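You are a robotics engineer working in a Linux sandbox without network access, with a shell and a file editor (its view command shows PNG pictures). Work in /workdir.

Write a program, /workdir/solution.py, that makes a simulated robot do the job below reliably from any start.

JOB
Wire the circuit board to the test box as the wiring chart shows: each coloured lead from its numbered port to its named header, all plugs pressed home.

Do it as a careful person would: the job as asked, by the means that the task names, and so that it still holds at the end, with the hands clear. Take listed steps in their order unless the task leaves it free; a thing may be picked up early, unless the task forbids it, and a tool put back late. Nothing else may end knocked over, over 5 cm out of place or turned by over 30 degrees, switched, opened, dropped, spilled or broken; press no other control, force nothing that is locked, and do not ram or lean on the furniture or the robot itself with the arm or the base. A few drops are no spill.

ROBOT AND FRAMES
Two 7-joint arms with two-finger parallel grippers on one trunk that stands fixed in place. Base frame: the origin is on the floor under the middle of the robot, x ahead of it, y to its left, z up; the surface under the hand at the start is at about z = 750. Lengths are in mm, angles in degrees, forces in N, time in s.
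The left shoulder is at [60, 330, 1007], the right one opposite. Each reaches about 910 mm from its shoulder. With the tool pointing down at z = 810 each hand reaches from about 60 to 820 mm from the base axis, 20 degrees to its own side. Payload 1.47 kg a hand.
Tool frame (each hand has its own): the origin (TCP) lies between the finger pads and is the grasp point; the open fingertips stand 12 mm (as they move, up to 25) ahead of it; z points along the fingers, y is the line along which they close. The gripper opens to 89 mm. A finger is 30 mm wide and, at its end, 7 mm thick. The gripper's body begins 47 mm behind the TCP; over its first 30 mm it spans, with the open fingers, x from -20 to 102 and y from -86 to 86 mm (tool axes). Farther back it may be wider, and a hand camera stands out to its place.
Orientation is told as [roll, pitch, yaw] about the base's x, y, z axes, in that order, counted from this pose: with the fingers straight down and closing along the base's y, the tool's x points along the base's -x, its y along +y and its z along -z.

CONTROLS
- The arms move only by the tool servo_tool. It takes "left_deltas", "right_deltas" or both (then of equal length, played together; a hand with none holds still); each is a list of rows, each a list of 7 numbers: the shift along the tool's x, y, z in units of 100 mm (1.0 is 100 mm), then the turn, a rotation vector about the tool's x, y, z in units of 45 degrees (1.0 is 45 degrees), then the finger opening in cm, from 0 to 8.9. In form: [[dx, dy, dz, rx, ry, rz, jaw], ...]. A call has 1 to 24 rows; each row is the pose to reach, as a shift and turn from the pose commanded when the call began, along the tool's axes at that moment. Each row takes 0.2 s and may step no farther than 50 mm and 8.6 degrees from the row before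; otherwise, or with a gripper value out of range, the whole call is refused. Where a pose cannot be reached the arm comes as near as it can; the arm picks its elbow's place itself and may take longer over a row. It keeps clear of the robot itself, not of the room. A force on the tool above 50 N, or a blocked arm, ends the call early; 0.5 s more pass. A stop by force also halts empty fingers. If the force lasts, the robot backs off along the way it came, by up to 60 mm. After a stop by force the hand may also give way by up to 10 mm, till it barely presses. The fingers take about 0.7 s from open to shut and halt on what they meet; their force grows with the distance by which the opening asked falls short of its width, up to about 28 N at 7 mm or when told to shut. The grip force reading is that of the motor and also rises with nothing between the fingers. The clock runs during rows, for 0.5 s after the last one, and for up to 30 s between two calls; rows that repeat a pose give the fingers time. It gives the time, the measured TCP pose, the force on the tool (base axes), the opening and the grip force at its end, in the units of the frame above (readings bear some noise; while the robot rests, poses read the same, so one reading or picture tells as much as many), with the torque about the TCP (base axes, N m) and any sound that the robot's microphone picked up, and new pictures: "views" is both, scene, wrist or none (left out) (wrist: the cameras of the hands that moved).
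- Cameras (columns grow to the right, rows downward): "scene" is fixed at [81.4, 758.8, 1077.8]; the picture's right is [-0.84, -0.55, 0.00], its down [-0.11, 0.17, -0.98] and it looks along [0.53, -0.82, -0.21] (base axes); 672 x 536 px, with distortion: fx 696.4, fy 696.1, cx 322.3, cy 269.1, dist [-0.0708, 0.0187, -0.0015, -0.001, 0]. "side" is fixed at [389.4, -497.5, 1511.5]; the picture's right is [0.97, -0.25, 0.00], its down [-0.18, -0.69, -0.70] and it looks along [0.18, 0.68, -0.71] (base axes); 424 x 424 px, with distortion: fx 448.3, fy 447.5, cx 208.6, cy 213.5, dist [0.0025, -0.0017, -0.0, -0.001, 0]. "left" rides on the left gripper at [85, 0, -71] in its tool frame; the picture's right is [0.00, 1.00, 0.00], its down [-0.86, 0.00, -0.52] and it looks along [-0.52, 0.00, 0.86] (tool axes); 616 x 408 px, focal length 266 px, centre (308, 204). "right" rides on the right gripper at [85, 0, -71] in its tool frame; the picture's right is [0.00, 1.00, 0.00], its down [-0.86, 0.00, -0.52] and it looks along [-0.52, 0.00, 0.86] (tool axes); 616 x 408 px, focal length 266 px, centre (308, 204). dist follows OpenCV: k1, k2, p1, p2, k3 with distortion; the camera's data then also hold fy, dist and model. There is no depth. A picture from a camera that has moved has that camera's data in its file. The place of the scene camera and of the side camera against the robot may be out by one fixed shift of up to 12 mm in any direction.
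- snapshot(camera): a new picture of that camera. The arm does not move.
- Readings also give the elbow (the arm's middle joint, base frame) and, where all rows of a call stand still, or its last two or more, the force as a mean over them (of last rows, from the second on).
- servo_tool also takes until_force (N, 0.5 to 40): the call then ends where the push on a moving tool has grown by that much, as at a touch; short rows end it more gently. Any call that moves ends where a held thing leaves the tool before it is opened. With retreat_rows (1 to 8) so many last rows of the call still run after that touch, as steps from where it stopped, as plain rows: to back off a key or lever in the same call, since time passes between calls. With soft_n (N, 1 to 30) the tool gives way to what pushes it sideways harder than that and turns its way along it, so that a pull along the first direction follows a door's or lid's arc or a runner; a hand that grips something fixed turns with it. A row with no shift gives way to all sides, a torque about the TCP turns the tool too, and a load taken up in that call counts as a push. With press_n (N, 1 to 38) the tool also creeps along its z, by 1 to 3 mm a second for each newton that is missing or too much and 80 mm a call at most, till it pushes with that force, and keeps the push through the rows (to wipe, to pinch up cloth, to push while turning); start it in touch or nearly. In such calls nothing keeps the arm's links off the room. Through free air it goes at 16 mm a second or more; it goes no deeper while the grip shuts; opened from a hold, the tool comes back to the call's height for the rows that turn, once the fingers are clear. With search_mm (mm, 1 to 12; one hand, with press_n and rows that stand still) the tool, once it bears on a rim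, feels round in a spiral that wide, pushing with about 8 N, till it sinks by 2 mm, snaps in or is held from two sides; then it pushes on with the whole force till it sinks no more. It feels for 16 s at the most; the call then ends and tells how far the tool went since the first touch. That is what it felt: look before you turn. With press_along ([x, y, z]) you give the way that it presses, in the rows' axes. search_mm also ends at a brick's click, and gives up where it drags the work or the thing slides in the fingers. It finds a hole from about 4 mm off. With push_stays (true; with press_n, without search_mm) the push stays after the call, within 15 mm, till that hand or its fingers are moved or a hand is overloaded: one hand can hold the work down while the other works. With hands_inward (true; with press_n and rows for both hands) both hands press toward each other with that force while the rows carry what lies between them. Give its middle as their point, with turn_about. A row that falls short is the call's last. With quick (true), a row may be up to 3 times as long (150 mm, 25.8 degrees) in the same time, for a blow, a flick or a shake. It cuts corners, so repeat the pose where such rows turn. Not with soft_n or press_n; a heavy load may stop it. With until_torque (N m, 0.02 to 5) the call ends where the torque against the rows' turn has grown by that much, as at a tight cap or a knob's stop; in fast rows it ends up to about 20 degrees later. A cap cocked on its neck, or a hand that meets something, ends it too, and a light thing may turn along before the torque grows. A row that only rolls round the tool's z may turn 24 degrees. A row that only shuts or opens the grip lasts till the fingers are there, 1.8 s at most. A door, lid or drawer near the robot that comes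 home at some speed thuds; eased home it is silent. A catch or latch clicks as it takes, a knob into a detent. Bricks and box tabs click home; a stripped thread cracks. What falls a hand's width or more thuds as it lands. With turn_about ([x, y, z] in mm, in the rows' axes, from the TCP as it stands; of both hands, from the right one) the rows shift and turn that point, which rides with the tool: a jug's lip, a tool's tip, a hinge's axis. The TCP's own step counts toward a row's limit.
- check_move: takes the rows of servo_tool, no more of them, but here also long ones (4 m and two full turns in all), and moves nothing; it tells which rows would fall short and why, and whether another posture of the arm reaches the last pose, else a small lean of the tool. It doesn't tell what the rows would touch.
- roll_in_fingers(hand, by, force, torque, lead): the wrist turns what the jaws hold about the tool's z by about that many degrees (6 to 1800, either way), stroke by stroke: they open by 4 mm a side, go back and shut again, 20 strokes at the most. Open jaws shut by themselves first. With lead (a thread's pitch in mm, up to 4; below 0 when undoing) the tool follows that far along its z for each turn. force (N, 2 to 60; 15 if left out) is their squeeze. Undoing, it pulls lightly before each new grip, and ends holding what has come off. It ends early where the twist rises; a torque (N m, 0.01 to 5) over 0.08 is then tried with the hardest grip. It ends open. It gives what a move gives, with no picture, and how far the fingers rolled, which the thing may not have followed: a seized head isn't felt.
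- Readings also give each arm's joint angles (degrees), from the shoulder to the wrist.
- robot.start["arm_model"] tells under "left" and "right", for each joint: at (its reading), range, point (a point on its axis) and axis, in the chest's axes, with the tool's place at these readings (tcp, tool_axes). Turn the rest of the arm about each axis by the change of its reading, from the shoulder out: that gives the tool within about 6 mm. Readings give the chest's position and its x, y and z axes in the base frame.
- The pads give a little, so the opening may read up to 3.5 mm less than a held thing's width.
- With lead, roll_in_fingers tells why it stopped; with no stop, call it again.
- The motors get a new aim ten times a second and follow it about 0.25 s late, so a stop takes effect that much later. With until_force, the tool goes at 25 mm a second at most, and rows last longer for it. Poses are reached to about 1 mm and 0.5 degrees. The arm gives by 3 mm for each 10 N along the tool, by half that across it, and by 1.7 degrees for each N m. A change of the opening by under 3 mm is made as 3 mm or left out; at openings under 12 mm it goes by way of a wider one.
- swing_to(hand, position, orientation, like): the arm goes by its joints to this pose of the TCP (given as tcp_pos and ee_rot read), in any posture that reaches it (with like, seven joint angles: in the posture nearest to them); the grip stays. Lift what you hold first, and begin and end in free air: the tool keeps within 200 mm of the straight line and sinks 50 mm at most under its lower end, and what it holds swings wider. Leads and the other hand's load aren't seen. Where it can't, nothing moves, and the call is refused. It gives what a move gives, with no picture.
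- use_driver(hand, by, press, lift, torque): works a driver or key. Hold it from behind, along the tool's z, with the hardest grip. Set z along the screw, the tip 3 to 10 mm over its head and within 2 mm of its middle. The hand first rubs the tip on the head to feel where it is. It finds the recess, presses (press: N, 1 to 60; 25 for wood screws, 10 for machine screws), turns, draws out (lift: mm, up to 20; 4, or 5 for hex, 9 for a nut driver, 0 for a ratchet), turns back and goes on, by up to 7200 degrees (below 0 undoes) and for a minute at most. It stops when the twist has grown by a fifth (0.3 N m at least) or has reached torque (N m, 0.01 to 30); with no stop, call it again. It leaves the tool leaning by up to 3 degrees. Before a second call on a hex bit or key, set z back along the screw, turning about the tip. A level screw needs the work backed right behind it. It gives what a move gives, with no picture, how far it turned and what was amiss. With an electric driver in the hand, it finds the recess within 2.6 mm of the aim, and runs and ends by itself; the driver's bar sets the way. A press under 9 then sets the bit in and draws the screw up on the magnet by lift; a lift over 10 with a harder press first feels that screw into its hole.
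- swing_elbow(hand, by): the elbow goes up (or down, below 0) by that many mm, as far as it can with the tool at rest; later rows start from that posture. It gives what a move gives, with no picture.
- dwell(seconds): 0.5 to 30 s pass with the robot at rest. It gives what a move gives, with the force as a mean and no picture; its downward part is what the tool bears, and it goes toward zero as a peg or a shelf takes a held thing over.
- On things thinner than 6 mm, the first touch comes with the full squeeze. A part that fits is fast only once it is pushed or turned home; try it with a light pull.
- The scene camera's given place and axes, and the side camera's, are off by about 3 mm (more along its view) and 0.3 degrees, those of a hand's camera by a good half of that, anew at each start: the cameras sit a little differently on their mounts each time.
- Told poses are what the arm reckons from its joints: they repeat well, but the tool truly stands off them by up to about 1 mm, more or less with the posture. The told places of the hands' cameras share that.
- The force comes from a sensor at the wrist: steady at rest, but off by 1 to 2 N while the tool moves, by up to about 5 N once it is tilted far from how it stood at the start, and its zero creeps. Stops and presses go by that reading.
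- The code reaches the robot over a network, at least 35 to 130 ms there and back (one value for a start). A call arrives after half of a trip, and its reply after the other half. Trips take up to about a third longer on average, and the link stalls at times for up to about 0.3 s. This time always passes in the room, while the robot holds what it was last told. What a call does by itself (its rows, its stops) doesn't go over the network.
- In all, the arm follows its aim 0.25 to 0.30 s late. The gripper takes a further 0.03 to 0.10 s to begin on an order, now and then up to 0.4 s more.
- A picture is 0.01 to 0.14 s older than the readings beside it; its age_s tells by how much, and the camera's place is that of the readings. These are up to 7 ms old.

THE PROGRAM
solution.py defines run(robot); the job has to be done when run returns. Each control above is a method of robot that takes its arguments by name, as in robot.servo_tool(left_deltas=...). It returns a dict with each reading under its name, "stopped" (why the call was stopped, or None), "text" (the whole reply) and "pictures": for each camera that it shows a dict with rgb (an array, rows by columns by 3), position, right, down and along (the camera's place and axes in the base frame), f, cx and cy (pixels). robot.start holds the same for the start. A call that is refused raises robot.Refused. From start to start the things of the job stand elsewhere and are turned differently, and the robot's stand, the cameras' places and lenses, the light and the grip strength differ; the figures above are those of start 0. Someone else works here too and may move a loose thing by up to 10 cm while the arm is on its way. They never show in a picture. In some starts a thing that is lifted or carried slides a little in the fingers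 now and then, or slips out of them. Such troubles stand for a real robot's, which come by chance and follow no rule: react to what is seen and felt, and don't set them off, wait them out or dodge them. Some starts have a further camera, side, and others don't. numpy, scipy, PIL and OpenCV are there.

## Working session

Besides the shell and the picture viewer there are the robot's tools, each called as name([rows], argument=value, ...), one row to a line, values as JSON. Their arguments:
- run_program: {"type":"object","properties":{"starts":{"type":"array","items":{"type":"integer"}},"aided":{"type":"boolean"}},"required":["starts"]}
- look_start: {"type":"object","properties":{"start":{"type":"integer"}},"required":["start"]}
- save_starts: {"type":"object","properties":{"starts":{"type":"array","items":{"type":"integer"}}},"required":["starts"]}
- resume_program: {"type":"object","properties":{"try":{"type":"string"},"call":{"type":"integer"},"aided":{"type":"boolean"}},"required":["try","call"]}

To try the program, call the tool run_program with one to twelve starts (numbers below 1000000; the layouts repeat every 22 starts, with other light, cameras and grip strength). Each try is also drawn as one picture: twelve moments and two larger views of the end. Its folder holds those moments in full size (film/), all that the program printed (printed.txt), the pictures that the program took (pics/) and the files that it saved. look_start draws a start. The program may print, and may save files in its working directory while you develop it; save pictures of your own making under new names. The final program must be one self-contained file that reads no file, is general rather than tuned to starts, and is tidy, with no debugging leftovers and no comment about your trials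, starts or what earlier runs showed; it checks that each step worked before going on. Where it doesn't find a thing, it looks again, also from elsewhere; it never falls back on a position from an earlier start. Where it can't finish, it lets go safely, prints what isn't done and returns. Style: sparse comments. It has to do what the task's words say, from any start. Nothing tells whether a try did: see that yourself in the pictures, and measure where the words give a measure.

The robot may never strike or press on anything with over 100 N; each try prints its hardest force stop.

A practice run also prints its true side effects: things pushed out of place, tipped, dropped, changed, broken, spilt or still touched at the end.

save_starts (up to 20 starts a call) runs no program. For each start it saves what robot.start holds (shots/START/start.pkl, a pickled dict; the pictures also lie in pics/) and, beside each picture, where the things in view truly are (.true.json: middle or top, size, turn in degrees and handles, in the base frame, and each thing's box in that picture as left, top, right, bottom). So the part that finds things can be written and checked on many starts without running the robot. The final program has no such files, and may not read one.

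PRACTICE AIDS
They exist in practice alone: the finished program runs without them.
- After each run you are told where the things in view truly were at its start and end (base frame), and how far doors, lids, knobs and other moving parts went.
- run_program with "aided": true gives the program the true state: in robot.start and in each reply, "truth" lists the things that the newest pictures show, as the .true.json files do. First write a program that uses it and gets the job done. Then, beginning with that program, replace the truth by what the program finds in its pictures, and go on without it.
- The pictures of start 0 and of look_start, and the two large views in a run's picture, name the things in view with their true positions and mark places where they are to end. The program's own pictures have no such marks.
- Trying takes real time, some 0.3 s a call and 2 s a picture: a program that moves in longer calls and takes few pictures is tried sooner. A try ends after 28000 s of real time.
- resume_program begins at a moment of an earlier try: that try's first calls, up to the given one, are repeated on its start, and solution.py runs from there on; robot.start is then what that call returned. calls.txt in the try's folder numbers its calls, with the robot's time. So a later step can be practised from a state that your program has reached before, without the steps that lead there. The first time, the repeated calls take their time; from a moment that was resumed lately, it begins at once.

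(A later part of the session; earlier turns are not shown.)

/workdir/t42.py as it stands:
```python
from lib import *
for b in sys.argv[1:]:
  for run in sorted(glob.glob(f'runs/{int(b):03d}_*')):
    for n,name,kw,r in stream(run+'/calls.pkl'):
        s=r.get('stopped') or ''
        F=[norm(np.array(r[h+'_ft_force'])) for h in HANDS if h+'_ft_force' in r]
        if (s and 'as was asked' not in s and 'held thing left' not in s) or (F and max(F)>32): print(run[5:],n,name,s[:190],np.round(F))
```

run_program(starts=[92,93,94,95,96,97,98,99,100,101,102,103])

```text
start 92: the program ran to its end; ended at 2682 s after 846 calls; force stops 0; side effects: none; picture: runs/023_start92/film.png
truly, at the start (base frame, mm): red lead middle [614.0, 126.0, 774.0]; red plug middle [513.0, -6.0, 784.0], turned -28.0 degrees; red plug middle [729.0, 205.0, 761.0], turned 156.0 degrees; blue lead middle [598.0, -3.0, 777.0]; blue plug middle [532.0, 80.0, 765.0], turned 128.0 degrees; blue plug middle [543.0, -145.0, 765.0], turned 140.0 degrees; white lead middle [682.0, 123.0, 770.0]; white plug middle [659.0, 71.0, 765.0], turned -9.0 degrees; white plug middle [749.0, 121.0, 765.0], turned 31.0 degrees; yellow lead middle [449.0, -128.0, 765.0]; yellow plug middle [459.0, 11.0, 762.0], turned -28.0 degrees; yellow plug middle [486.0, -194.0, 768.0], turned 88.0 degrees; green lead middle [481.0, -184.0, 769.0]; green plug middle [439.0, -186.0, 756.0], turned -92.0 degrees; green plug middle [429.0, -125.0, 757.0], turned 87.0 degrees; orange lead middle [616.0, -6.0, 793.0]
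truly, at the end (base frame, mm): red lead middle [657.0, -39.0, 816.0]; red plug middle [727.0, 33.0, 816.0], turned 90.0 degrees; red plug middle [620.0, -75.0, 787.0], turned 90.0 degrees; blue lead middle [607.0, 55.0, 821.0]; blue plug middle [575.0, 48.0, 787.0], turned -179.0 degrees; blue plug middle [727.0, 75.0, 816.0], turned 90.0 degrees; white lead middle [613.0, -11.0, 804.0]; white plug middle [727.0, -51.0, 817.0], turned 90.0 degrees; white plug middle [507.0, 25.0, 787.0], turned 90.0 degrees; yellow lead middle [608.0, -2.0, 817.0]; yellow plug middle [620.0, 10.0, 787.0], turned 90.0 degrees; yellow plug middle [726.0, -93.0, 817.0], turned 90.0 degrees; green lead middle [645.0, -40.0, 823.0]; green plug middle [507.0, -35.0, 787.0], turned 90.0 degrees; green plug middle [727.0, -9.0, 816.0], turned -90.0 degrees; orange lead middle [630.0, -97.0, 827.0]
All six leads are wired and pressed home.

start 93: the program ran to its end; ended at 3102 s after 957 calls; force stops 0; side effects: none; picture: runs/023_start93/film.png
truly, at the start (base frame, mm): red lead middle [508.0, -87.0, 798.0]; red plug middle [508.0, -156.0, 784.0], turned -116.0 degrees; red plug middle [497.0, -116.0, 784.0], turned 33.0 degrees; blue lead middle [602.0, 197.0, 757.0]; blue plug middle [499.0, 203.0, 756.0], turned -33.0 degrees; blue plug middle [742.0, 142.0, 759.0], turned 160.0 degrees; white lead middle [657.0, 16.0, 772.0]; white plug middle [664.0, -42.0, 768.0], turned -11.0 degrees; white plug middle [658.0, -87.0, 766.0], turned 146.0 degrees; yellow lead middle [586.0, -185.0, 785.0]; yellow plug middle [747.0, -254.0, 764.0], turned -99.0 degrees; yellow plug middle [543.0, -40.0, 784.0], turned -144.0 degrees; green lead middle [621.0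, -240.0, 774.0]; green plug middle [613.0, -203.0, 765.0], turned -76.0 degrees; green plug middle [602.0, -132.0, 784.0], turned -76.0 degrees; orange lead middle [567.0, -222.0, 779.0]
truly, at the end (base frame, mm): red lead middle [636.0, -105.0, 807.0]; red plug middle [727.0, -17.0, 816.0], turned 89.0 degrees; red plug middle [620.0, -125.0, 787.0], turned 91.0 degrees; blue lead middle [636.0, 12.0, 800.0]; blue plug middle [575.0, -2.0, 787.0], turned 0.0 degrees; blue plug middle [727.0, 25.0, 817.0], turned 90.0 degrees; white lead middle [627.0, -34.0, 808.0]; white plug middle [727.0, -101.0, 816.0], turned -90.0 degrees; white plug middle [507.0, -25.0, 787.0], turned 90.0 degrees; yellow lead middle [664.0, -94.0, 814.0]; yellow plug middle [620.0, -40.0, 787.0], turned -91.0 degrees; yellow plug middle [727.0, -143.0, 817.0], turned 91.0 degrees; green lead middle [610.0, -115.0, 822.0]; green plug middle [727.0, -59.0, 817.0], turned 89.0 degrees; green plug middle [507.0, -85.0, 787.0], turned 91.0 degrees; orange lead middle [592.0, -148.0, 806.0]
All six leads are wired and pressed home.

start 94: the program ran to its end; ended at 2101 s after 678 calls; force stops 0; side effects: none; picture: runs/023_start94/film.png
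truly, at the start (base frame, mm): red lead middle [529.0, 140.0, 788.0]; red plug middle [444.0, 188.0, 756.0], turned 35.0 degrees; red plug middle [558.0, 23.0, 784.0], turned 143.0 degrees; blue lead middle [591.0, 180.0, 775.0]; blue plug middle [572.0, 98.0, 784.0], turned 118.0 degrees; blue plug middle [549.0, 190.0, 766.0], turned -99.0 degrees; white lead middle [526.0, 251.0, 766.0]; white plug middle [489.0, 304.0, 756.0], turned -135.0 degrees; white plug middle [500.0, 183.0, 766.0], turned -14.0 degrees; yellow lead middle [599.0, -91.0, 771.0]; yellow plug middle [655.0, 3.0, 766.0], turned -102.0 degrees; yellow plug middle [645.0, -143.0, 757.0], turned 93.0 degrees; green lead middle [625.0, -146.0, 758.0]; green plug middle [427.0, -99.0, 757.0], turned 106.0 degrees; green plug middle [754.0, -163.0, 756.0], turned 24.0 degrees; orange lead middle [636.0, -80.0, 774.0]
truly, at the end (base frame, mm): red lead middle [685.0, 37.0, 811.0]; red plug middle [727.0, 133.0, 817.0], turned -90.0 degrees; red plug middle [620.0, 25.0, 787.0], turned -89.0 degrees; blue lead middle [634.0, 151.0, 837.0]; blue plug middle [575.0, 148.0, 787.0], turned 178.0 degrees; blue plug middle [727.0, 175.0, 817.0], turned 90.0 degrees; white lead middle [607.0, 114.0, 821.0]; white plug middle [727.0, 49.0, 816.0], turned -90.0 degrees; white plug middle [507.0, 125.0, 787.0], turned 91.0 degrees; yellow lead middle [634.0, 96.0, 807.0]; yellow plug middle [620.0, 110.0, 788.0], turned 90.0 degrees; yellow plug middle [727.0, 7.0, 816.0], turned -90.0 degrees; green lead middle [585.0, 25.0, 805.0]; green plug middle [507.0, 64.0, 787.0], turned -90.0 degrees; green plug middle [727.0, 91.0, 817.0], turned -90.0 degrees; orange lead middle [658.0, 8.0, 819.0]
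All six leads are wired and pressed home.

start 95: the program ran to its end; ended at 5668 s after 1602 calls; force stops 2, the hardest at 50 N; side effects: none; picture: runs/023_start95/film.png
truly, at the start (base frame, mm): red lead middle [433.0, 404.0, 795.0]; red plug middle [423.0, 389.0, 784.0], turned 12.0 degrees; red plug middle [526.0, 375.0, 784.0], turned 106.0 degrees; blue lead middle [359.0, 476.0, 773.0]; blue plug middle [313.0, 404.0, 761.0], turned 98.0 degrees; blue plug middle [423.0, 541.0, 764.0], turned 176.0 degrees; white lead middle [378.0, 468.0, 772.0]; white plug middle [232.0, 463.0, 756.0], turned -76.0 degrees; white plug middle [571.0, 420.0, 767.0], turned -44.0 degrees; yellow lead middle [449.0, 352.0, 782.0]; yellow plug middle [404.0, 333.0, 765.0], turned 103.0 degrees; yellow plug middle [483.0, 440.0, 784.0], turned 162.0 degrees; green lead middle [537.0, 428.0, 791.0]; green plug middle [397.0, 504.0, 765.0], turned -31.0 degrees; green plug middle [676.0, 478.0, 766.0], turned -151.0 degrees; orange lead middle [357.0, 353.0, 776.0]
truly, at the end (base frame, mm): red lead middle [524.0, 467.0, 820.0]; red plug middle [526.0, 573.0, 816.0], turned -44.0 degrees; red plug middle [527.0, 421.0, 787.0], turned 135.0 degrees; blue lead middle [473.0, 526.0, 808.0]; blue plug middle [408.0, 476.0, 787.0], turned -135.0 degrees; blue plug middle [496.0, 602.0, 817.0], turned 135.0 degrees; white lead middle [447.0, 513.0, 805.0]; white plug middle [376.0, 411.0, 789.0], turned -45.0 degrees; white plug middle [585.0, 513.0, 817.0], turned -45.0 degrees; yellow lead middle [539.0, 510.0, 821.0]; yellow plug middle [615.0, 483.0, 817.0], turned -46.0 degrees; yellow plug middle [467.0, 481.0, 787.0], turned 135.0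 degrees; green lead middle [478.0, 442.0, 807.0]; green plug middle [418.0, 369.0, 787.0], turned -45.0 degrees; green plug middle [557.0, 542.0, 817.0], turned 136.0 degrees; orange lead middle [559.0, 355.0, 823.0]
All six leads are wired and pressed home.

start 96: the program ran to its end; ended at 3122 s after 956 calls; force stops 0; side effects: none; picture: runs/023_start96/film.png
truly, at the start (base frame, mm): red lead middle [488.0, 36.0, 764.0]; red plug middle [453.0, 141.0, 758.0], turned -85.0 degrees; red plug middle [438.0, -138.0, 758.0], turned 80.0 degrees; blue lead middle [546.0, 19.0, 791.0]; blue plug middle [614.0, 56.0, 784.0], turned 51.0 degrees; blue plug middle [507.0, -91.0, 784.0], turned 25.0 degrees; white lead middle [538.0, -26.0, 788.0]; white plug middle [500.0, -137.0, 765.0], turned -111.0 degrees; white plug middle [575.0, 86.0, 769.0], turned -37.0 degrees; yellow lead middle [586.0, -256.0, 765.0]; yellow plug middle [654.0, -138.0, 764.0], turned -73.0 degrees; yellow plug middle [478.0, -237.0, 756.0], turned -22.0 degrees; green lead middle [652.0, -173.0, 776.0]; green plug middle [745.0, -258.0, 756.0], turned -81.0 degrees; green plug middle [653.0, -68.0, 765.0], turned -154.0 degrees; orange lead middle [646.0, -85.0, 785.0]
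truly, at the end (base frame, mm): red lead middle [650.0, -74.0, 811.0]; red plug middle [726.0, 33.0, 817.0], turned -90.0 degrees; red plug middle [620.0, -75.0, 787.0], turned -91.0 degrees; blue lead middle [641.0, 61.0, 809.0]; blue plug middle [575.0, 48.0, 787.0], turned -180.0 degrees; blue plug middle [727.0, 75.0, 817.0], turned -91.0 degrees; white lead middle [630.0, 1.0, 811.0]; white plug middle [727.0, -51.0, 817.0], turned -90.0 degrees; white plug middle [507.0, 25.0, 787.0], turned 90.0 degrees; yellow lead middle [656.0, 3.0, 810.0]; yellow plug middle [727.0, -93.0, 817.0], turned -89.0 degrees; yellow plug middle [620.0, 10.0, 787.0], turned -91.0 degrees; green lead middle [591.0, -64.0, 808.0]; green plug middle [507.0, -35.0, 787.0], turned 90.0 degrees; green plug middle [727.0, -9.0, 816.0], turned -90.0 degrees; orange lead middle [636.0, -126.0, 809.0]
All six leads are wired and pressed home.

start 97: the program ran to its end; ended at 1869 s after 600 calls; force stops 0; side effects: none; picture: runs/023_start97/film.png
truly, at the start (base frame, mm): red lead middle [488.0, -54.0, 770.0]; red plug middle [509.0, -88.0, 764.0], turned 84.0 degrees; red plug middle [471.0, -70.0, 764.0], turned 10.0 degrees; blue lead middle [626.0, 120.0, 789.0]; blue plug middle [636.0, 31.0, 784.0], turned 133.0 degrees; blue plug middle [626.0, 140.0, 768.0], turned 44.0 degrees; white lead middle [600.0, 160.0, 780.0]; white plug middle [744.0, 224.0, 757.0], turned -53.0 degrees; white plug middle [498.0, 72.0, 784.0], turned 90.0 degrees; yellow lead middle [565.0, -16.0, 776.0]; yellow plug middle [608.0, -106.0, 766.0], turned -19.0 degrees; yellow plug middle [510.0, 135.0, 764.0], turned 116.0 degrees; green lead middle [612.0, -200.0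, 760.0]; green plug middle [442.0, -170.0, 756.0], turned 48.0 degrees; green plug middle [748.0, -149.0, 765.0], turned -150.0 degrees; orange lead middle [748.0, -19.0, 783.0]
truly, at the end (base frame, mm): red lead middle [668.0, -11.0, 796.0]; red plug middle [727.0, 83.0, 816.0], turned -91.0 degrees; red plug middle [620.0, -24.0, 788.0], turned 90.0 degrees; blue lead middle [639.0, 102.0, 806.0]; blue plug middle [727.0, 125.0, 816.0], turned 90.0 degrees; blue plug middle [575.0, 98.0, 787.0], turned -179.0 degrees; white lead middle [629.0, 68.0, 809.0]; white plug middle [727.0, -1.0, 816.0], turned -90.0 degrees; white plug middle [507.0, 75.0, 787.0], turned 91.0 degrees; yellow lead middle [672.0, 11.0, 833.0]; yellow plug middle [620.0, 60.0, 787.0], turned -90.0 degrees; yellow plug middle [727.0, -43.0, 817.0], turned 90.0 degrees; green lead middle [621.0, -18.0, 817.0]; green plug middle [507.0, 15.0, 787.0], turned 90.0 degrees; green plug middle [727.0, 41.0, 816.0], turned -90.0 degrees; orange lead middle [656.0, -96.0, 820.0]
All six leads are wired and pressed home.

start 98: the program ran to its end; ended at 2403 s after 765 calls; force stops 0; side effects: none; picture: runs/023_start98/film.png
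truly, at the start (base frame, mm): red lead middle [608.0, 156.0, 776.0]; red plug middle [654.0, 140.0, 765.0], turned 14.0 degrees; red plug middle [657.0, 82.0, 765.0], turned -37.0 degrees; blue lead middle [663.0, 129.0, 795.0]; blue plug middle [554.0, 19.0, 777.0], turned -99.0 degrees; white lead middle [543.0, 170.0, 786.0]; white plug middle [442.0, 115.0, 758.0], turned 126.0 degrees; white plug middle [552.0, 75.0, 784.0], turned -144.0 degrees; yellow lead middle [555.0, 22.0, 799.0]; yellow plug middle [601.0, 22.0, 784.0], turned 48.0 degrees; yellow plug middle [604.0, 98.0, 784.0], turned 155.0 degrees; green lead middle [564.0, 51.0, 790.0]; green plug middle [454.0, -45.0, 761.0], turned 28.0 degrees; green plug middle [565.0, 185.0, 780.0], turned -28.0 degrees; orange lead middle [669.0, 34.0, 786.0]; orange plug middle [618.0, 193.0, 784.0], turned 162.0 degrees
truly, at the end (base frame, mm): red lead middle [661.0, 98.0, 808.0]; red plug middle [727.0, 183.0, 817.0], turned 90.0 degrees; red plug middle [620.0, 75.0, 787.0], turned -89.0 degrees; blue lead middle [655.0, 185.0, 817.0]; blue plug middle [575.0, 198.0, 787.0], turned 180.0 degrees; blue plug middle [727.0, 225.0, 816.0], turned -90.0 degrees; white lead middle [631.0, 179.0, 812.0]; white plug middle [727.0, 99.0, 816.0], turned -90.0 degrees; white plug middle [507.0, 175.0, 787.0], turned -91.0 degrees; yellow lead middle [681.0, 112.0, 826.0]; yellow plug middle [620.0, 160.0, 788.0], turned 90.0 degrees; yellow plug middle [727.0, 57.0, 817.0], turned -91.0 degrees; green lead middle [602.0, 100.0, 810.0]; green plug middle [727.0, 140.0, 817.0], turned -90.0 degrees; green plug middle [507.0, 114.0, 788.0], turned 90.0 degrees; orange lead middle [615.0, 12.0, 801.0]
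All six leads are wired and pressed home.

start 99: the program ran to its end; ended at 2039 s after 674 calls; force stops 0; side effects: none; picture: runs/023_start99/film.png
truly, at the start (base frame, mm): red lead middle [504.0, 144.0, 775.0]; red plug middle [536.0, 234.0, 764.0], turned -114.0 degrees; red plug middle [453.0, 39.0, 760.0], turned 40.0 degrees; blue lead middle [517.0, 281.0, 766.0]; blue plug middle [444.0, 231.0, 756.0], turned 31.0 degrees; blue plug middle [571.0, 250.0, 765.0], turned -96.0 degrees; white lead middle [566.0, 216.0, 769.0]; white plug middle [660.0, 253.0, 771.0], turned -64.0 degrees; white plug middle [463.0, 128.0, 764.0], turned -103.0 degrees; yellow lead middle [626.0, -46.0, 778.0]; yellow plug middle [624.0, 4.0, 765.0], turned -48.0 degrees; yellow plug middle [632.0, 38.0, 784.0], turned 8.0 degrees; green lead middle [657.0, 80.0, 797.0]; green plug middle [635.0, 127.0, 784.0], turned 84.0 degrees; green plug middle [540.0, 7.0, 765.0], turned 113.0 degrees; orange lead middle [615.0, -59.0, 764.0]
truly, at the end (base frame, mm): red lead middle [640.0, 116.0, 814.0]; red plug middle [620.0, 75.0, 787.0], turned 90.0 degrees; red plug middle [728.0, 183.0, 817.0], turned 91.0 degrees; blue lead middle [618.0, 190.0, 851.0]; blue plug middle [576.0, 198.0, 787.0], turned -180.0 degrees; blue plug middle [727.0, 225.0, 817.0], turned 90.0 degrees; white lead middle [606.0, 140.0, 820.0]; white plug middle [727.0, 99.0, 817.0], turned 89.0 degrees; white plug middle [507.0, 175.0, 787.0], turned -92.0 degrees; yellow lead middle [705.0, 91.0, 810.0]; yellow plug middle [726.0, 57.0, 817.0], turned -90.0 degrees; yellow plug middle [620.0, 160.0, 787.0], turned -90.0 degrees; green lead middle [636.0, 105.0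, 824.0]; green plug middle [726.0, 141.0, 817.0], turned -90.0 degrees; green plug middle [507.0, 115.0, 787.0], turned 90.0 degrees; orange lead middle [602.0, 43.0, 809.0]
All six leads are wired and pressed home.

start 100: the program ran to its end; ended at 2862 s after 1034 calls; force stops 1, the hardest at 50 N; side effects: none; picture: runs/023_start100/film.png
truly, at the start (base frame, mm): red lead middle [538.0, 94.0, 777.0]; red plug middle [655.0, 1.0, 765.0], turned -26.0 degrees; red plug middle [442.0, 204.0, 756.0], turned 30.0 degrees; blue lead middle [637.0, 127.0, 784.0]; blue plug middle [452.0, 147.0, 757.0], turned 38.0 degrees; white lead middle [573.0, 193.0, 763.0]; white plug middle [520.0, 126.0, 764.0], turned -88.0 degrees; white plug middle [647.0, 157.0, 764.0], turned -80.0 degrees; yellow lead middle [549.0, -112.0, 776.0]; yellow plug middle [463.0, -26.0, 764.0], turned 60.0 degrees; yellow plug middle [630.0, -62.0, 784.0], turned 140.0 degrees; green lead middle [527.0, -160.0, 763.0]; green plug middle [606.0, -119.0, 764.0], turned -173.0 degrees; green plug middle [461.0, -91.0, 763.0], turned -69.0 degrees; orange lead middle [652.0, -36.0, 769.0]; orange plug middle [735.0, -196.0, 758.0], turned -169.0 degrees
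truly, at the end (base frame, mm): red lead middle [649.0, 8.0, 823.0]; red plug middle [620.0, -25.0, 787.0], turned 90.0 degrees; red plug middle [726.0, 83.0, 817.0], turned 90.0 degrees; blue lead middle [660.0, 77.0, 855.0]; blue plug middle [575.0, 98.0, 787.0], turned -179.0 degrees; blue plug middle [727.0, 125.0, 817.0], turned -90.0 degrees; white lead middle [616.0, 29.0, 812.0]; white plug middle [507.0, 75.0, 787.0], turned -90.0 degrees; white plug middle [727.0, -1.0, 816.0], turned -90.0 degrees; yellow lead middle [636.0, 47.0, 803.0]; yellow plug middle [727.0, -43.0, 816.0], turned 90.0 degrees; yellow plug middle [620.0, 60.0, 787.0], turned 90.0 degrees; green lead middle [601.0, 1.0, 817.0]; green plug middle [727.0, 41.0, 816.0], turned 90.0 degrees; green plug middle [507.0, 15.0, 787.0], turned -90.0 degrees; orange lead middle [633.0, -54.0, 827.0]
All six leads are wired and pressed home.

start 101: the program ran to its end; ended at 2230 s after 731 calls; force stops 0; side effects: none; picture: runs/023_start101/film.png
truly, at the start (base frame, mm): red lead middle [424.0, -68.0, 732.0]; red plug middle [447.0, -36.0, 757.0], turned 60.0 degrees; red plug middle [464.0, -1.0, 773.0], turned -37.0 degrees; blue lead middle [566.0, 243.0, 760.0]; blue plug middle [442.0, 200.0, 756.0], turned 162.0 degrees; blue plug middle [572.0, 134.0, 766.0], turned -144.0 degrees; white lead middle [575.0, 17.0, 772.0]; white plug middle [664.0, 120.0, 765.0], turned -4.0 degrees; white plug middle [601.0, -97.0, 764.0], turned 16.0 degrees; yellow lead middle [478.0, -13.0, 799.0]; yellow plug middle [531.0, 93.0, 784.0], turned -79.0 degrees; yellow plug middle [530.0, -29.0, 784.0], turned -146.0 degrees; green lead middle [602.0, -83.0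, 775.0]; green plug middle [543.0, -88.0, 764.0], turned -102.0 degrees; green plug middle [619.0, 37.0, 784.0], turned -36.0 degrees; orange lead middle [669.0, -30.0, 778.0]
truly, at the end (base frame, mm): red lead middle [614.0, 2.0, 823.0]; red plug middle [726.0, 83.0, 817.0], turned -90.0 degrees; red plug middle [620.0, -25.0, 787.0], turned -89.0 degrees; blue lead middle [621.0, 152.0, 812.0]; blue plug middle [575.0, 98.0, 787.0], turned -2.0 degrees; blue plug middle [727.0, 125.0, 817.0], turned -90.0 degrees; white lead middle [596.0, 49.0, 819.0]; white plug middle [727.0, -1.0, 816.0], turned -90.0 degrees; white plug middle [507.0, 75.0, 787.0], turned 90.0 degrees; yellow lead middle [634.0, 41.0, 805.0]; yellow plug middle [727.0, -43.0, 817.0], turned 90.0 degrees; yellow plug middle [620.0, 60.0, 787.0], turned 90.0 degrees; green lead middle [599.0, -17.0, 830.0]; green plug middle [727.0, 41.0, 817.0], turned 90.0 degrees; green plug middle [506.0, 15.0, 787.0], turned -90.0 degrees; orange lead middle [611.0, -17.0, 830.0]
All six leads are wired and pressed home.

start 102: the program ran to its end; ended at 2594 s after 829 calls; force stops 0; side effects: none; picture: runs/023_start102/film.png
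truly, at the start (base frame, mm): red lead middle [536.0, 195.0, 775.0]; red plug middle [601.0, 114.0, 784.0], turned -20.0 degrees; red plug middle [479.0, 185.0, 764.0], turned -93.0 degrees; blue lead middle [728.0, -1.0, 780.0]; blue plug middle [655.0, 93.0, 766.0], turned -71.0 degrees; blue plug middle [767.0, -124.0, 764.0], turned 84.0 degrees; white lead middle [477.0, 84.0, 768.0]; white plug middle [442.0, 36.0, 756.0], turned -85.0 degrees; white plug middle [454.0, 108.0, 760.0], turned -135.0 degrees; yellow lead middle [612.0, -197.0, 764.0]; yellow plug middle [627.0, -95.0, 768.0], turned -16.0 degrees; yellow plug middle [526.0, -89.0, 768.0], turned 17.0 degrees; green lead middle [691.0, -64.0, 783.0]; green plug middle [763.0, -177.0, 756.0], turned 72.0 degrees; green plug middle [582.0, 51.0, 781.0], turned 33.0 degrees; orange lead middle [579.0, 46.0, 782.0]
truly, at the end (base frame, mm): red lead middle [671.0, -10.0, 809.0]; red plug middle [620.0, -25.0, 787.0], turned -90.0 degrees; red plug middle [727.0, 83.0, 816.0], turned 90.0 degrees; blue lead middle [664.0, 122.0, 850.0]; blue plug middle [575.0, 98.0, 787.0], turned -1.0 degrees; blue plug middle [727.0, 125.0, 817.0], turned 88.0 degrees; white lead middle [624.0, 76.0, 821.0]; white plug middle [507.0, 75.0, 787.0], turned 90.0 degrees; white plug middle [727.0, -1.0, 817.0], turned -90.0 degrees; yellow lead middle [643.0, 29.0, 805.0]; yellow plug middle [727.0, -43.0, 816.0], turned -90.0 degrees; yellow plug middle [620.0, 60.0, 787.0], turned 90.0 degrees; green lead middle [612.0, -26.0, 816.0]; green plug middle [727.0, 41.0, 816.0], turned -90.0 degrees; green plug middle [507.0, 15.0, 787.0], turned 90.0 degrees; orange lead middle [645.0, -78.0, 814.0]
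All six leads are wired and pressed home.

start 103: the program ran to its end; ended at 3744 s after 1517 calls; force stops 0; side effects: none; picture: runs/023_start103/film.png
truly, at the start (base frame, mm): red lead middle [588.0, -20.0, 770.0]; red plug middle [655.0, -132.0, 766.0], turned 50.0 degrees; red plug middle [578.0, 52.0, 766.0], turned -105.0 degrees; blue lead middle [543.0, 27.0, 780.0]; blue plug middle [511.0, -111.0, 784.0], turned 170.0 degrees; blue plug middle [477.0, 155.0, 756.0], turned 121.0 degrees; white lead middle [622.0, -5.0, 781.0]; white plug middle [777.0, -10.0, 757.0], turned -19.0 degrees; white plug middle [457.0, 16.0, 764.0], turned 6.0 degrees; yellow lead middle [526.0, -186.0, 789.0]; yellow plug middle [476.0, -242.0, 764.0], turned -102.0 degrees; yellow plug middle [498.0, -72.0, 784.0], turned 86.0 degrees; green lead middle [545.0, -175.0, 767.0]; green plug middle [465.0, -72.0, 764.0], turned -81.0 degrees; green plug middle [634.0, -196.0, 764.0], turned 106.0 degrees; orange lead middle [628.0, -141.0, 790.0]
truly, at the end (base frame, mm): red lead middle [642.0, -80.0, 806.0]; red plug middle [726.0, -17.0, 817.0], turned 91.0 degrees; red plug middle [620.0, -125.0, 787.0], turned -91.0 degrees; blue lead middle [652.0, 6.0, 802.0]; blue plug middle [575.0, -2.0, 787.0], turned -180.0 degrees; blue plug middle [727.0, 25.0, 816.0], turned 90.0 degrees; white lead middle [637.0, -67.0, 809.0]; white plug middle [727.0, -101.0, 817.0], turned -89.0 degrees; white plug middle [507.0, -25.0, 787.0], turned 90.0 degrees; yellow lead middle [654.0, -86.0, 810.0]; yellow plug middle [620.0, -40.0, 787.0], turned -90.0 degrees; yellow plug middle [727.0, -143.0, 817.0], turned -91.0 degrees; green lead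 middle [643.0, -78.0, 815.0]; green plug middle [507.0, -85.0, 787.0], turned 90.0 degrees; green plug middle [727.0, -59.0, 817.0], turned 90.0 degrees; orange lead middle [629.0, -141.0, 797.0]
All six leads are wired and pressed home.
```

```bash
cd /workdir && export OMP_NUM_THREADS=1 OPENBLAS_NUM_THREADS=1; python lg.py 23 -g'^proud|FIRM|POP|THUD|CRACK|ELBOW|SHAKE|UNLOCK|Traceback|^end' -w200 | cut -c1-190; python t42.py 23; cat t22.py
```

```text
== 023_start92
231 ELBOW left 187.44 183.1 None
242 ELBOW left 162.17 66.9 None
248 ELBOW left 158.1 0.0 None
337 HEARD: POP
525 HEARD: POP
628 ELBOW left 60.68 55.0 None
753 proud {'FAN': [2.2, 2.2], 'POWER': [1.5, 1.1], 'SERIAL': [-0.1, 1.0], 'port 5': [0.7, 1.3]}
753 STEP 23 7.3 l FIRM FAN tilt18 []
781 proud {'FAN': [2.2], 'POWER': [1.1, 1.3], 'SERIAL': [1.0, 0.0], 'CPU': [0.4, 2.9], 'port 5': [1.3, 1.7]}
787 proud {'FAN': [2.2, 2.2], 'POWER': [1.3, 0.8], 'CPU': [2.9, 2.5], 'port 5': [1.7, 2.7]}
787 STEP 25 0.5 r FIRM CPU tilt18 []
813 proud {'FAN': [2.2, 2.2], 'port 5': [2.7, 1.8]}
813 STEP 26 2.9 r FIRM port5 tilt18 []
837 proud {'FAN': [2.2, 2.2], 'POWER': [0.9, 1.1], 'port 5': [1.5]}
845 proud {'FAN': [2.2, 2.2], 'POWER': [1.1, 1.1], 'port 5': [1.5, 1.1]}
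846 end 305 MB
== 023_start93
212 ELBOW left 66.74 61.0 None
389 HEARD: POP
456 HEARD: POP
480 ELBOW left 408.04 0.0 None
492 ELBOW left 278.32 271.1 None
949 proud {'FAN': [1.1, 0.6], 'port 2': [1.2, 0.9], 'port 4': [1.1, 1.1], 'port 5': [1.1, 1.0], 'PANEL': [1.9, 0.8], 'port 6': [1.3, 0.2]}
956 proud {'FAN': [0.6, 1.2], 'port 2': [0.9, 1.3], 'port 4': [1.1, 1.7], 'port 5': [1.0, 1.1], 'PANEL': [0.8, 1.3], 'port 6': [0.2, 1.2]}
957 end 321 MB
== 023_start94
249 ELBOW left 205.36 120.1 None
264 ELBOW left 162.97 20.0 None
268 ELBOW left 173.82 0.0 None
272 ELBOW left 170.52 7.9 None
630 proud {'FAN': [0.6, 2.2], 'USB': [0.6, 4.1], 'CPU': [1.7, 1.7], 'port 6': [1.2, 0.3]}
630 STEP 22 0.5 l FIRM USB tilt0 []
650 proud {'FAN': [2.2, 2.2], 'USB': [1.5], 'CPU': [1.7, 1.4]}
650 STEP 23 4.2 l FIRM FAN tilt0 []
671 proud {'FAN': [2.2], 'USB': [1.5, 1.6], 'CPU': [1.4, 1.4]}
677 proud {'FAN': [2.2, 2.2], 'USB': [1.6, 1.5], 'CPU': [1.4, 1.0]}
678 end 293 MB
== 023_start95
169 ELBOW right 90.55 90.0 None
197 ELBOW left 85.05 79.7 None
609 HEARD: POP
662 HEARD: POP
728 ELBOW left 135.83 130.9 None
1043 HEARD: POP
1059 ELBOW left 203.42 198.1 None
1061 ELBOW right 109.67 107.1 None
1154 ELBOW right 114.25 111.9 None
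1287 ELBOW right 125.28 123.1 None
1498 ELBOW right 135.01 132.8 None
1527 proud {'POWER': [3.9, 3.5], 'port 2': [1.4, 0.7], 'port 3': [0.6, 2.2], 'USB': [1.7, 1.3], 'SERIAL': [2.1, 2.3], 'port 4': [1.2], 'port 5': [2.0, 2.0]}
1527 STEP 57 5.5 l FIRM POWER tilt0 []
1546 proud {'port 2': [0.7, 1.9], 'port 3': [2.2, 2.2], 'USB': [1.3, 1.5], 'SERIAL': [2.3, 2.3], 'port 4': [1.2, 1.1], 'port 5': [2.0, 1.8]}
1546 STEP 58 3.7 l FIRM port3 tilt18 []
1573 proud {'port 1': [0.4, 1.1], 'port 2': [1.9, 1.0], 'port 3': [2.2], 'USB': [1.5, 1.4], 'SERIAL': [2.3, 2.4], 'port 4': [1.1, 1.3], 'port 5': [1.8, 1.8], 'port 6': [0.2, 1.1]}
1573 STEP 59 2.9 l FIRM SERIAL tilt18 []
1592 proud {'port 1': [1.1, 0.3], 'POWER': [0.7, 1.3], 'port 3': [2.2, 2.7], 'USB': [1.4, 1.5], 'SERIAL': [2.3], 'port 4': [1.3, 1.0], 'port 5': [1.8, 1.8], 'port 6': [1.1, 0.4]}
1601 proud {'FAN': [0.5, 1.1], 'POWER': [1.3, 0.5], 'port 3': [2.7, 2.2], 'USB': [1.5, 1.3], 'SERIAL': [2.3, 2.8], 'port 4': [1.0, 1.2], 'port 5': [1.8, 1.7], 'port 6': [0.4, 1.0]}
1602 end 293 MB
== 023_start96
765 HEARD: POP
910 proud {'FAN': [1.5, 1.2], 'POWER': [7.4, 7.0], 'port 2': [2.1, 2.7], 'port 6': [1.2, 1.2]}
910 STEP 34 3.2 l FIRM POWER tilt18 []
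929 proud {'FAN': [1.2, 1.4], 'POWER': [1.2], 'port 2': [2.7, 2.8], 'USB': [0.7, 1.0], 'port 6': [1.2, 1.3]}
929 STEP 35 2.6 l FIRM port2 tilt18 []
951 proud {'FAN': [1.4, 1.4], 'POWER': [1.2, 1.0], 'port 2': [1.1], 'USB': [1.0, 0.3], 'port 6': [1.3, 1.2]}
955 proud {'FAN': [1.4, 1.4], 'port 2': [1.1, 1.5], 'port 6': [1.2, 1.3]}
956 end 300 MB
== 023_start97
593 proud {'POWER': [1.4, 1.6], 'port 3': [1.1, 1.0], 'port 4': [2.2, 0.6]}
599 proud {'FAN': [0.8, 1.0], 'POWER': [1.6, 2.1], 'port 2': [0.7, 1.1], 'port 3': [1.0, 1.3], 'SERIAL': [0.4, 1.1], 'port 4': [0.6, 2.2], 'port 6': [0.5, 1.2]}
600 end 292 MB
== 023_start98
49 ELBOW right 117.09 14.9 None
209 ELBOW right 74.89 0.0 None
364 HEARD: POP
715 proud {'FAN': [1.8, 2.3], 'port 1': [2.4, 2.1], 'port 2': [1.1], 'USB': [1.4, 1.7], 'port 3': [1.3, 1.7], 'PANEL': [1.4, 1.3]}
715 STEP 25 2.8 l FIRM port1 tilt18 []
736 proud {'FAN': [2.3, 2.0], 'port 2': [1.1, 0.6], 'USB': [1.7, 1.5], 'port 3': [1.7, 1.2], 'CPU': [0.9, 1.2], 'PANEL': [1.3, 1.2]}
736 STEP 26 1.3 l FIRM FAN tilt18 []
757 proud {'port 2': [0.6, 1.0], 'USB': [1.5, 1.8], 'port 3': [1.2, 1.6], 'CPU': [1.2, 0.8], 'PANEL': [1.2, 1.5]}
764 proud {'port 2': [1.0, 0.7], 'USB': [1.8, 1.6], 'port 3': [1.6, 1.3], 'CPU': [0.8, 1.2], 'PANEL': [1.5, 0.9]}
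765 end 294 MB
== 023_start99
37 ELBOW right 118.06 0.0 None
67 ELBOW right 150.63 -1.1 None
71 ELBOW right 169.17 4.0 None
75 ELBOW right 167.24 17.0 None
434 HEARD: POP
648 proud {'FAN': [1.5, 1.1], 'POWER': [0.4, 1.3], 'port 2': [1.4], 'port 3': [1.9, 1.5], 'port 4': [2.8, 2.5], 'port 5': [1.8, 1.3]}
648 STEP 16 0.4 l FIRM port4 tilt18 []
666 proud {'FAN': [1.1, 1.5], 'POWER': [1.3, 0.8], 'port 2': [1.4, 1.3], 'port 3': [1.5, 1.6], 'port 4': [1.5], 'port 5': [1.3, 1.7]}
673 proud {'FAN': [1.5, 0.9], 'port 2': [1.3, 1.2], 'port 3': [1.6, 2.1], 'port 4': [1.5, 0.9], 'port 5': [1.7, 1.3]}
674 end 289 MB
== 023_start100
21 ELBOW right 176.9 130.2 None
132 HEARD: POP
279 HEARD: POP
358 HEARD: POP
828 HEARD: POP
851 ELBOW right 164.01 31.0 None
855 ELBOW right 168.27 0.0 None
859 ELBOW right 169.56 17.0 None
937 HEARD: THUD
980 proud {'FAN': [3.6, 4.1], 'port 1': [0.5, 1.1], 'port 2': [1.6, 1.9], 'port 5': [0.9, 1.2], 'PANEL': [1.4, 1.8], 'port 6': [1.1]}
980 STEP 25 0.2 l FIRM FAN tilt0 []
1002 proud {'port 1': [1.1, 0.6], 'port 2': [1.9, 1.4], 'port 5': [1.2, 1.1], 'PANEL': [1.8, 1.7], 'port 6': [1.1, 0.5]}
1008 proud {'port 1': [0.6, 1.0], 'port 2': [1.4, 1.9], 'port 5': [1.1, 1.0], 'PANEL': [1.7, 2.1], 'port 6': [0.5, 1.1]}
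1008 STEP 27 2.6 l FIRM PANEL tilt18 []
1027 proud {'port 1': [1.0, 0.8], 'port 2': [1.9, 1.6], 'port 5': [1.0, 1.2], 'port 6': [1.1, 0.5]}
1033 proud {'port 1': [0.8, 1.2], 'port 2': [1.6, 1.8], 'port 4': [0.7, 1.0], 'port 5': [1.2, 1.1], 'PANEL': [0.9, 1.0]}
1034 end 297 MB
== 023_start101
639 proud {'FAN': [2.2, 2.2], 'POWER': [0.6, 1.8], 'USB': [2.8, 1.8], 'port 5': [1.2, 1.1], 'PANEL': [3.2, 3.3]}
639 STEP 21 9.0 r FIRM PANEL tilt18 []
664 proud {'FAN': [2.2, 2.2], 'POWER': [1.8, 0.2], 'port 2': [0.9, 1.1], 'USB': [1.8, 5.8], 'port 5': [1.1, 0.8], 'PANEL': [3.2]}
664 STEP 22 3.9 l FIRM FAN tilt18 []
684 proud {'FAN': [2.2], 'port 2': [1.1, 1.8], 'USB': [5.8, 5.9], 'PANEL': [3.2, 3.1]}
684 STEP 23 2.8 l FIRM PANEL tilt18 []
704 proud {'FAN': [2.2, 2.2], 'port 2': [1.8, 1.0], 'USB': [5.9, 5.6], 'PANEL': [1.3]}
704 STEP 24 1.0 r FIRM USB tilt0 []
724 proud {'FAN': [2.2, 2.2], 'POWER': [0.5, 1.1], 'port 2': [1.0, 1.8], 'USB': [1.6], 'port 4': [0.6, 1.0], 'PANEL': [1.3, 1.0]}
730 proud {'FAN': [2.2, 2.2], 'POWER': [1.1, 0.9], 'port 2': [1.8, 1.0], 'USB': [1.6, 2.0], 'port 3': [0.0, 1.1], 'port 4': [1.0, 0.9], 'PANEL': [1.0, 1.5]}
731 end 291 MB
== 023_start102
561 HEARD: POP
777 proud {'FAN': [2.2, 2.2], 'port 1': [5.0], 'port 3': [1.1, 0.4], 'PANEL': [2.2, 1.6]}
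777 STEP 26 6.8 l FIRM FAN tilt18 []
799 proud {'FAN': [1.3], 'port 1': [5.0, 5.0], 'PANEL': [1.6, 1.8]}
799 STEP 27 9.8 l FIRM port1 tilt18 []
824 proud {'FAN': [1.3, 0.7], 'PANEL': [1.8, 1.3]}
828 proud {'port 3': [0.1, 1.1], 'PANEL': [1.3, 1.4]}
829 end 296 MB
== 023_start103
301 HEARD: POP
603 HEARD: POP
638 HEARD: POP
639 HEARD: THUD
651 HEARD: THUD
756 ELBOW left 184.3 48.9 None
892 ELBOW left 181.51 -0.2 None
904 ELBOW left 168.31 129.9 None
907 ELBOW left 180.49 -1.1 None
912 ELBOW left 168.67 129.0 None
915 ELBOW left 179.81 -0.9 None
1322 HEARD: THUD
1369 HEARD: POP
1490 proud {'FAN': [1.2, 0.7], 'port 4': [1.3, 0.9], 'PANEL': [3.7, 2.5]}
1490 STEP 34 1.1 r FIRM PANEL tilt0 []
1512 proud {'port 2': [0.9, 1.0], 'port 4': [0.9, 1.3], 'port 5': [0.3, 1.2]}
1516 proud {'port 2': [1.0, 0.9], 'port 4': [1.3, 0.8], 'port 5': [1.2, 0.4]}
1517 end 311 MB
023_start100 279 servo_tool stopped in row 1 (left hand): the force on the tool passed its limit at 50 N (the readings are from after the stop); the commanded pose is now the measured one [5. 1.]
023_start95 95 servo_tool stopped in row 3 (left hand): the force on the tool passed its limit at 50 N (the readings are from after the stop) (hand on the other arm); the commanded pose is now the measured one [1. 5.]
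023_start95 914 servo_tool stopped in row 18 (left hand): the arm was blocked (arm near the other arm); the commanded pose is now the measured one [2. 0.]
023_start95 1155 servo_tool stopped in row 13 (left hand): the force on the tool passed its limit at 50 N (the readings are from after the stop); the commanded pose is now the measured one [3. 1.]
023_start99 465 servo_tool stopped in row 1 (left hand): the arm was blocked (arm near the other arm); the commanded pose is now the measured one [2. 0.]
from lib import *
out=[]
for a in sys.argv[1:]:
    r,n,s=a.split(':');run=rn(r);d=item(run,'scene',int(n));S=[x for x in SOCKETS if x.name==s.replace('_',' ')][0]
    V=[mkview(run,v) for v in d['views']];P=seated_plug(S)
    V=sorted(V,key=lambda v:-abs(between(v.pos-P.pos,UP)))[:5]
    for v in V:
        im,f=crop(v,P.pos-UP*4,24,6,.8);out.append(draw_plug(im,f,P,eye=v.pos))
mont(out,5,'v/a.png')
```

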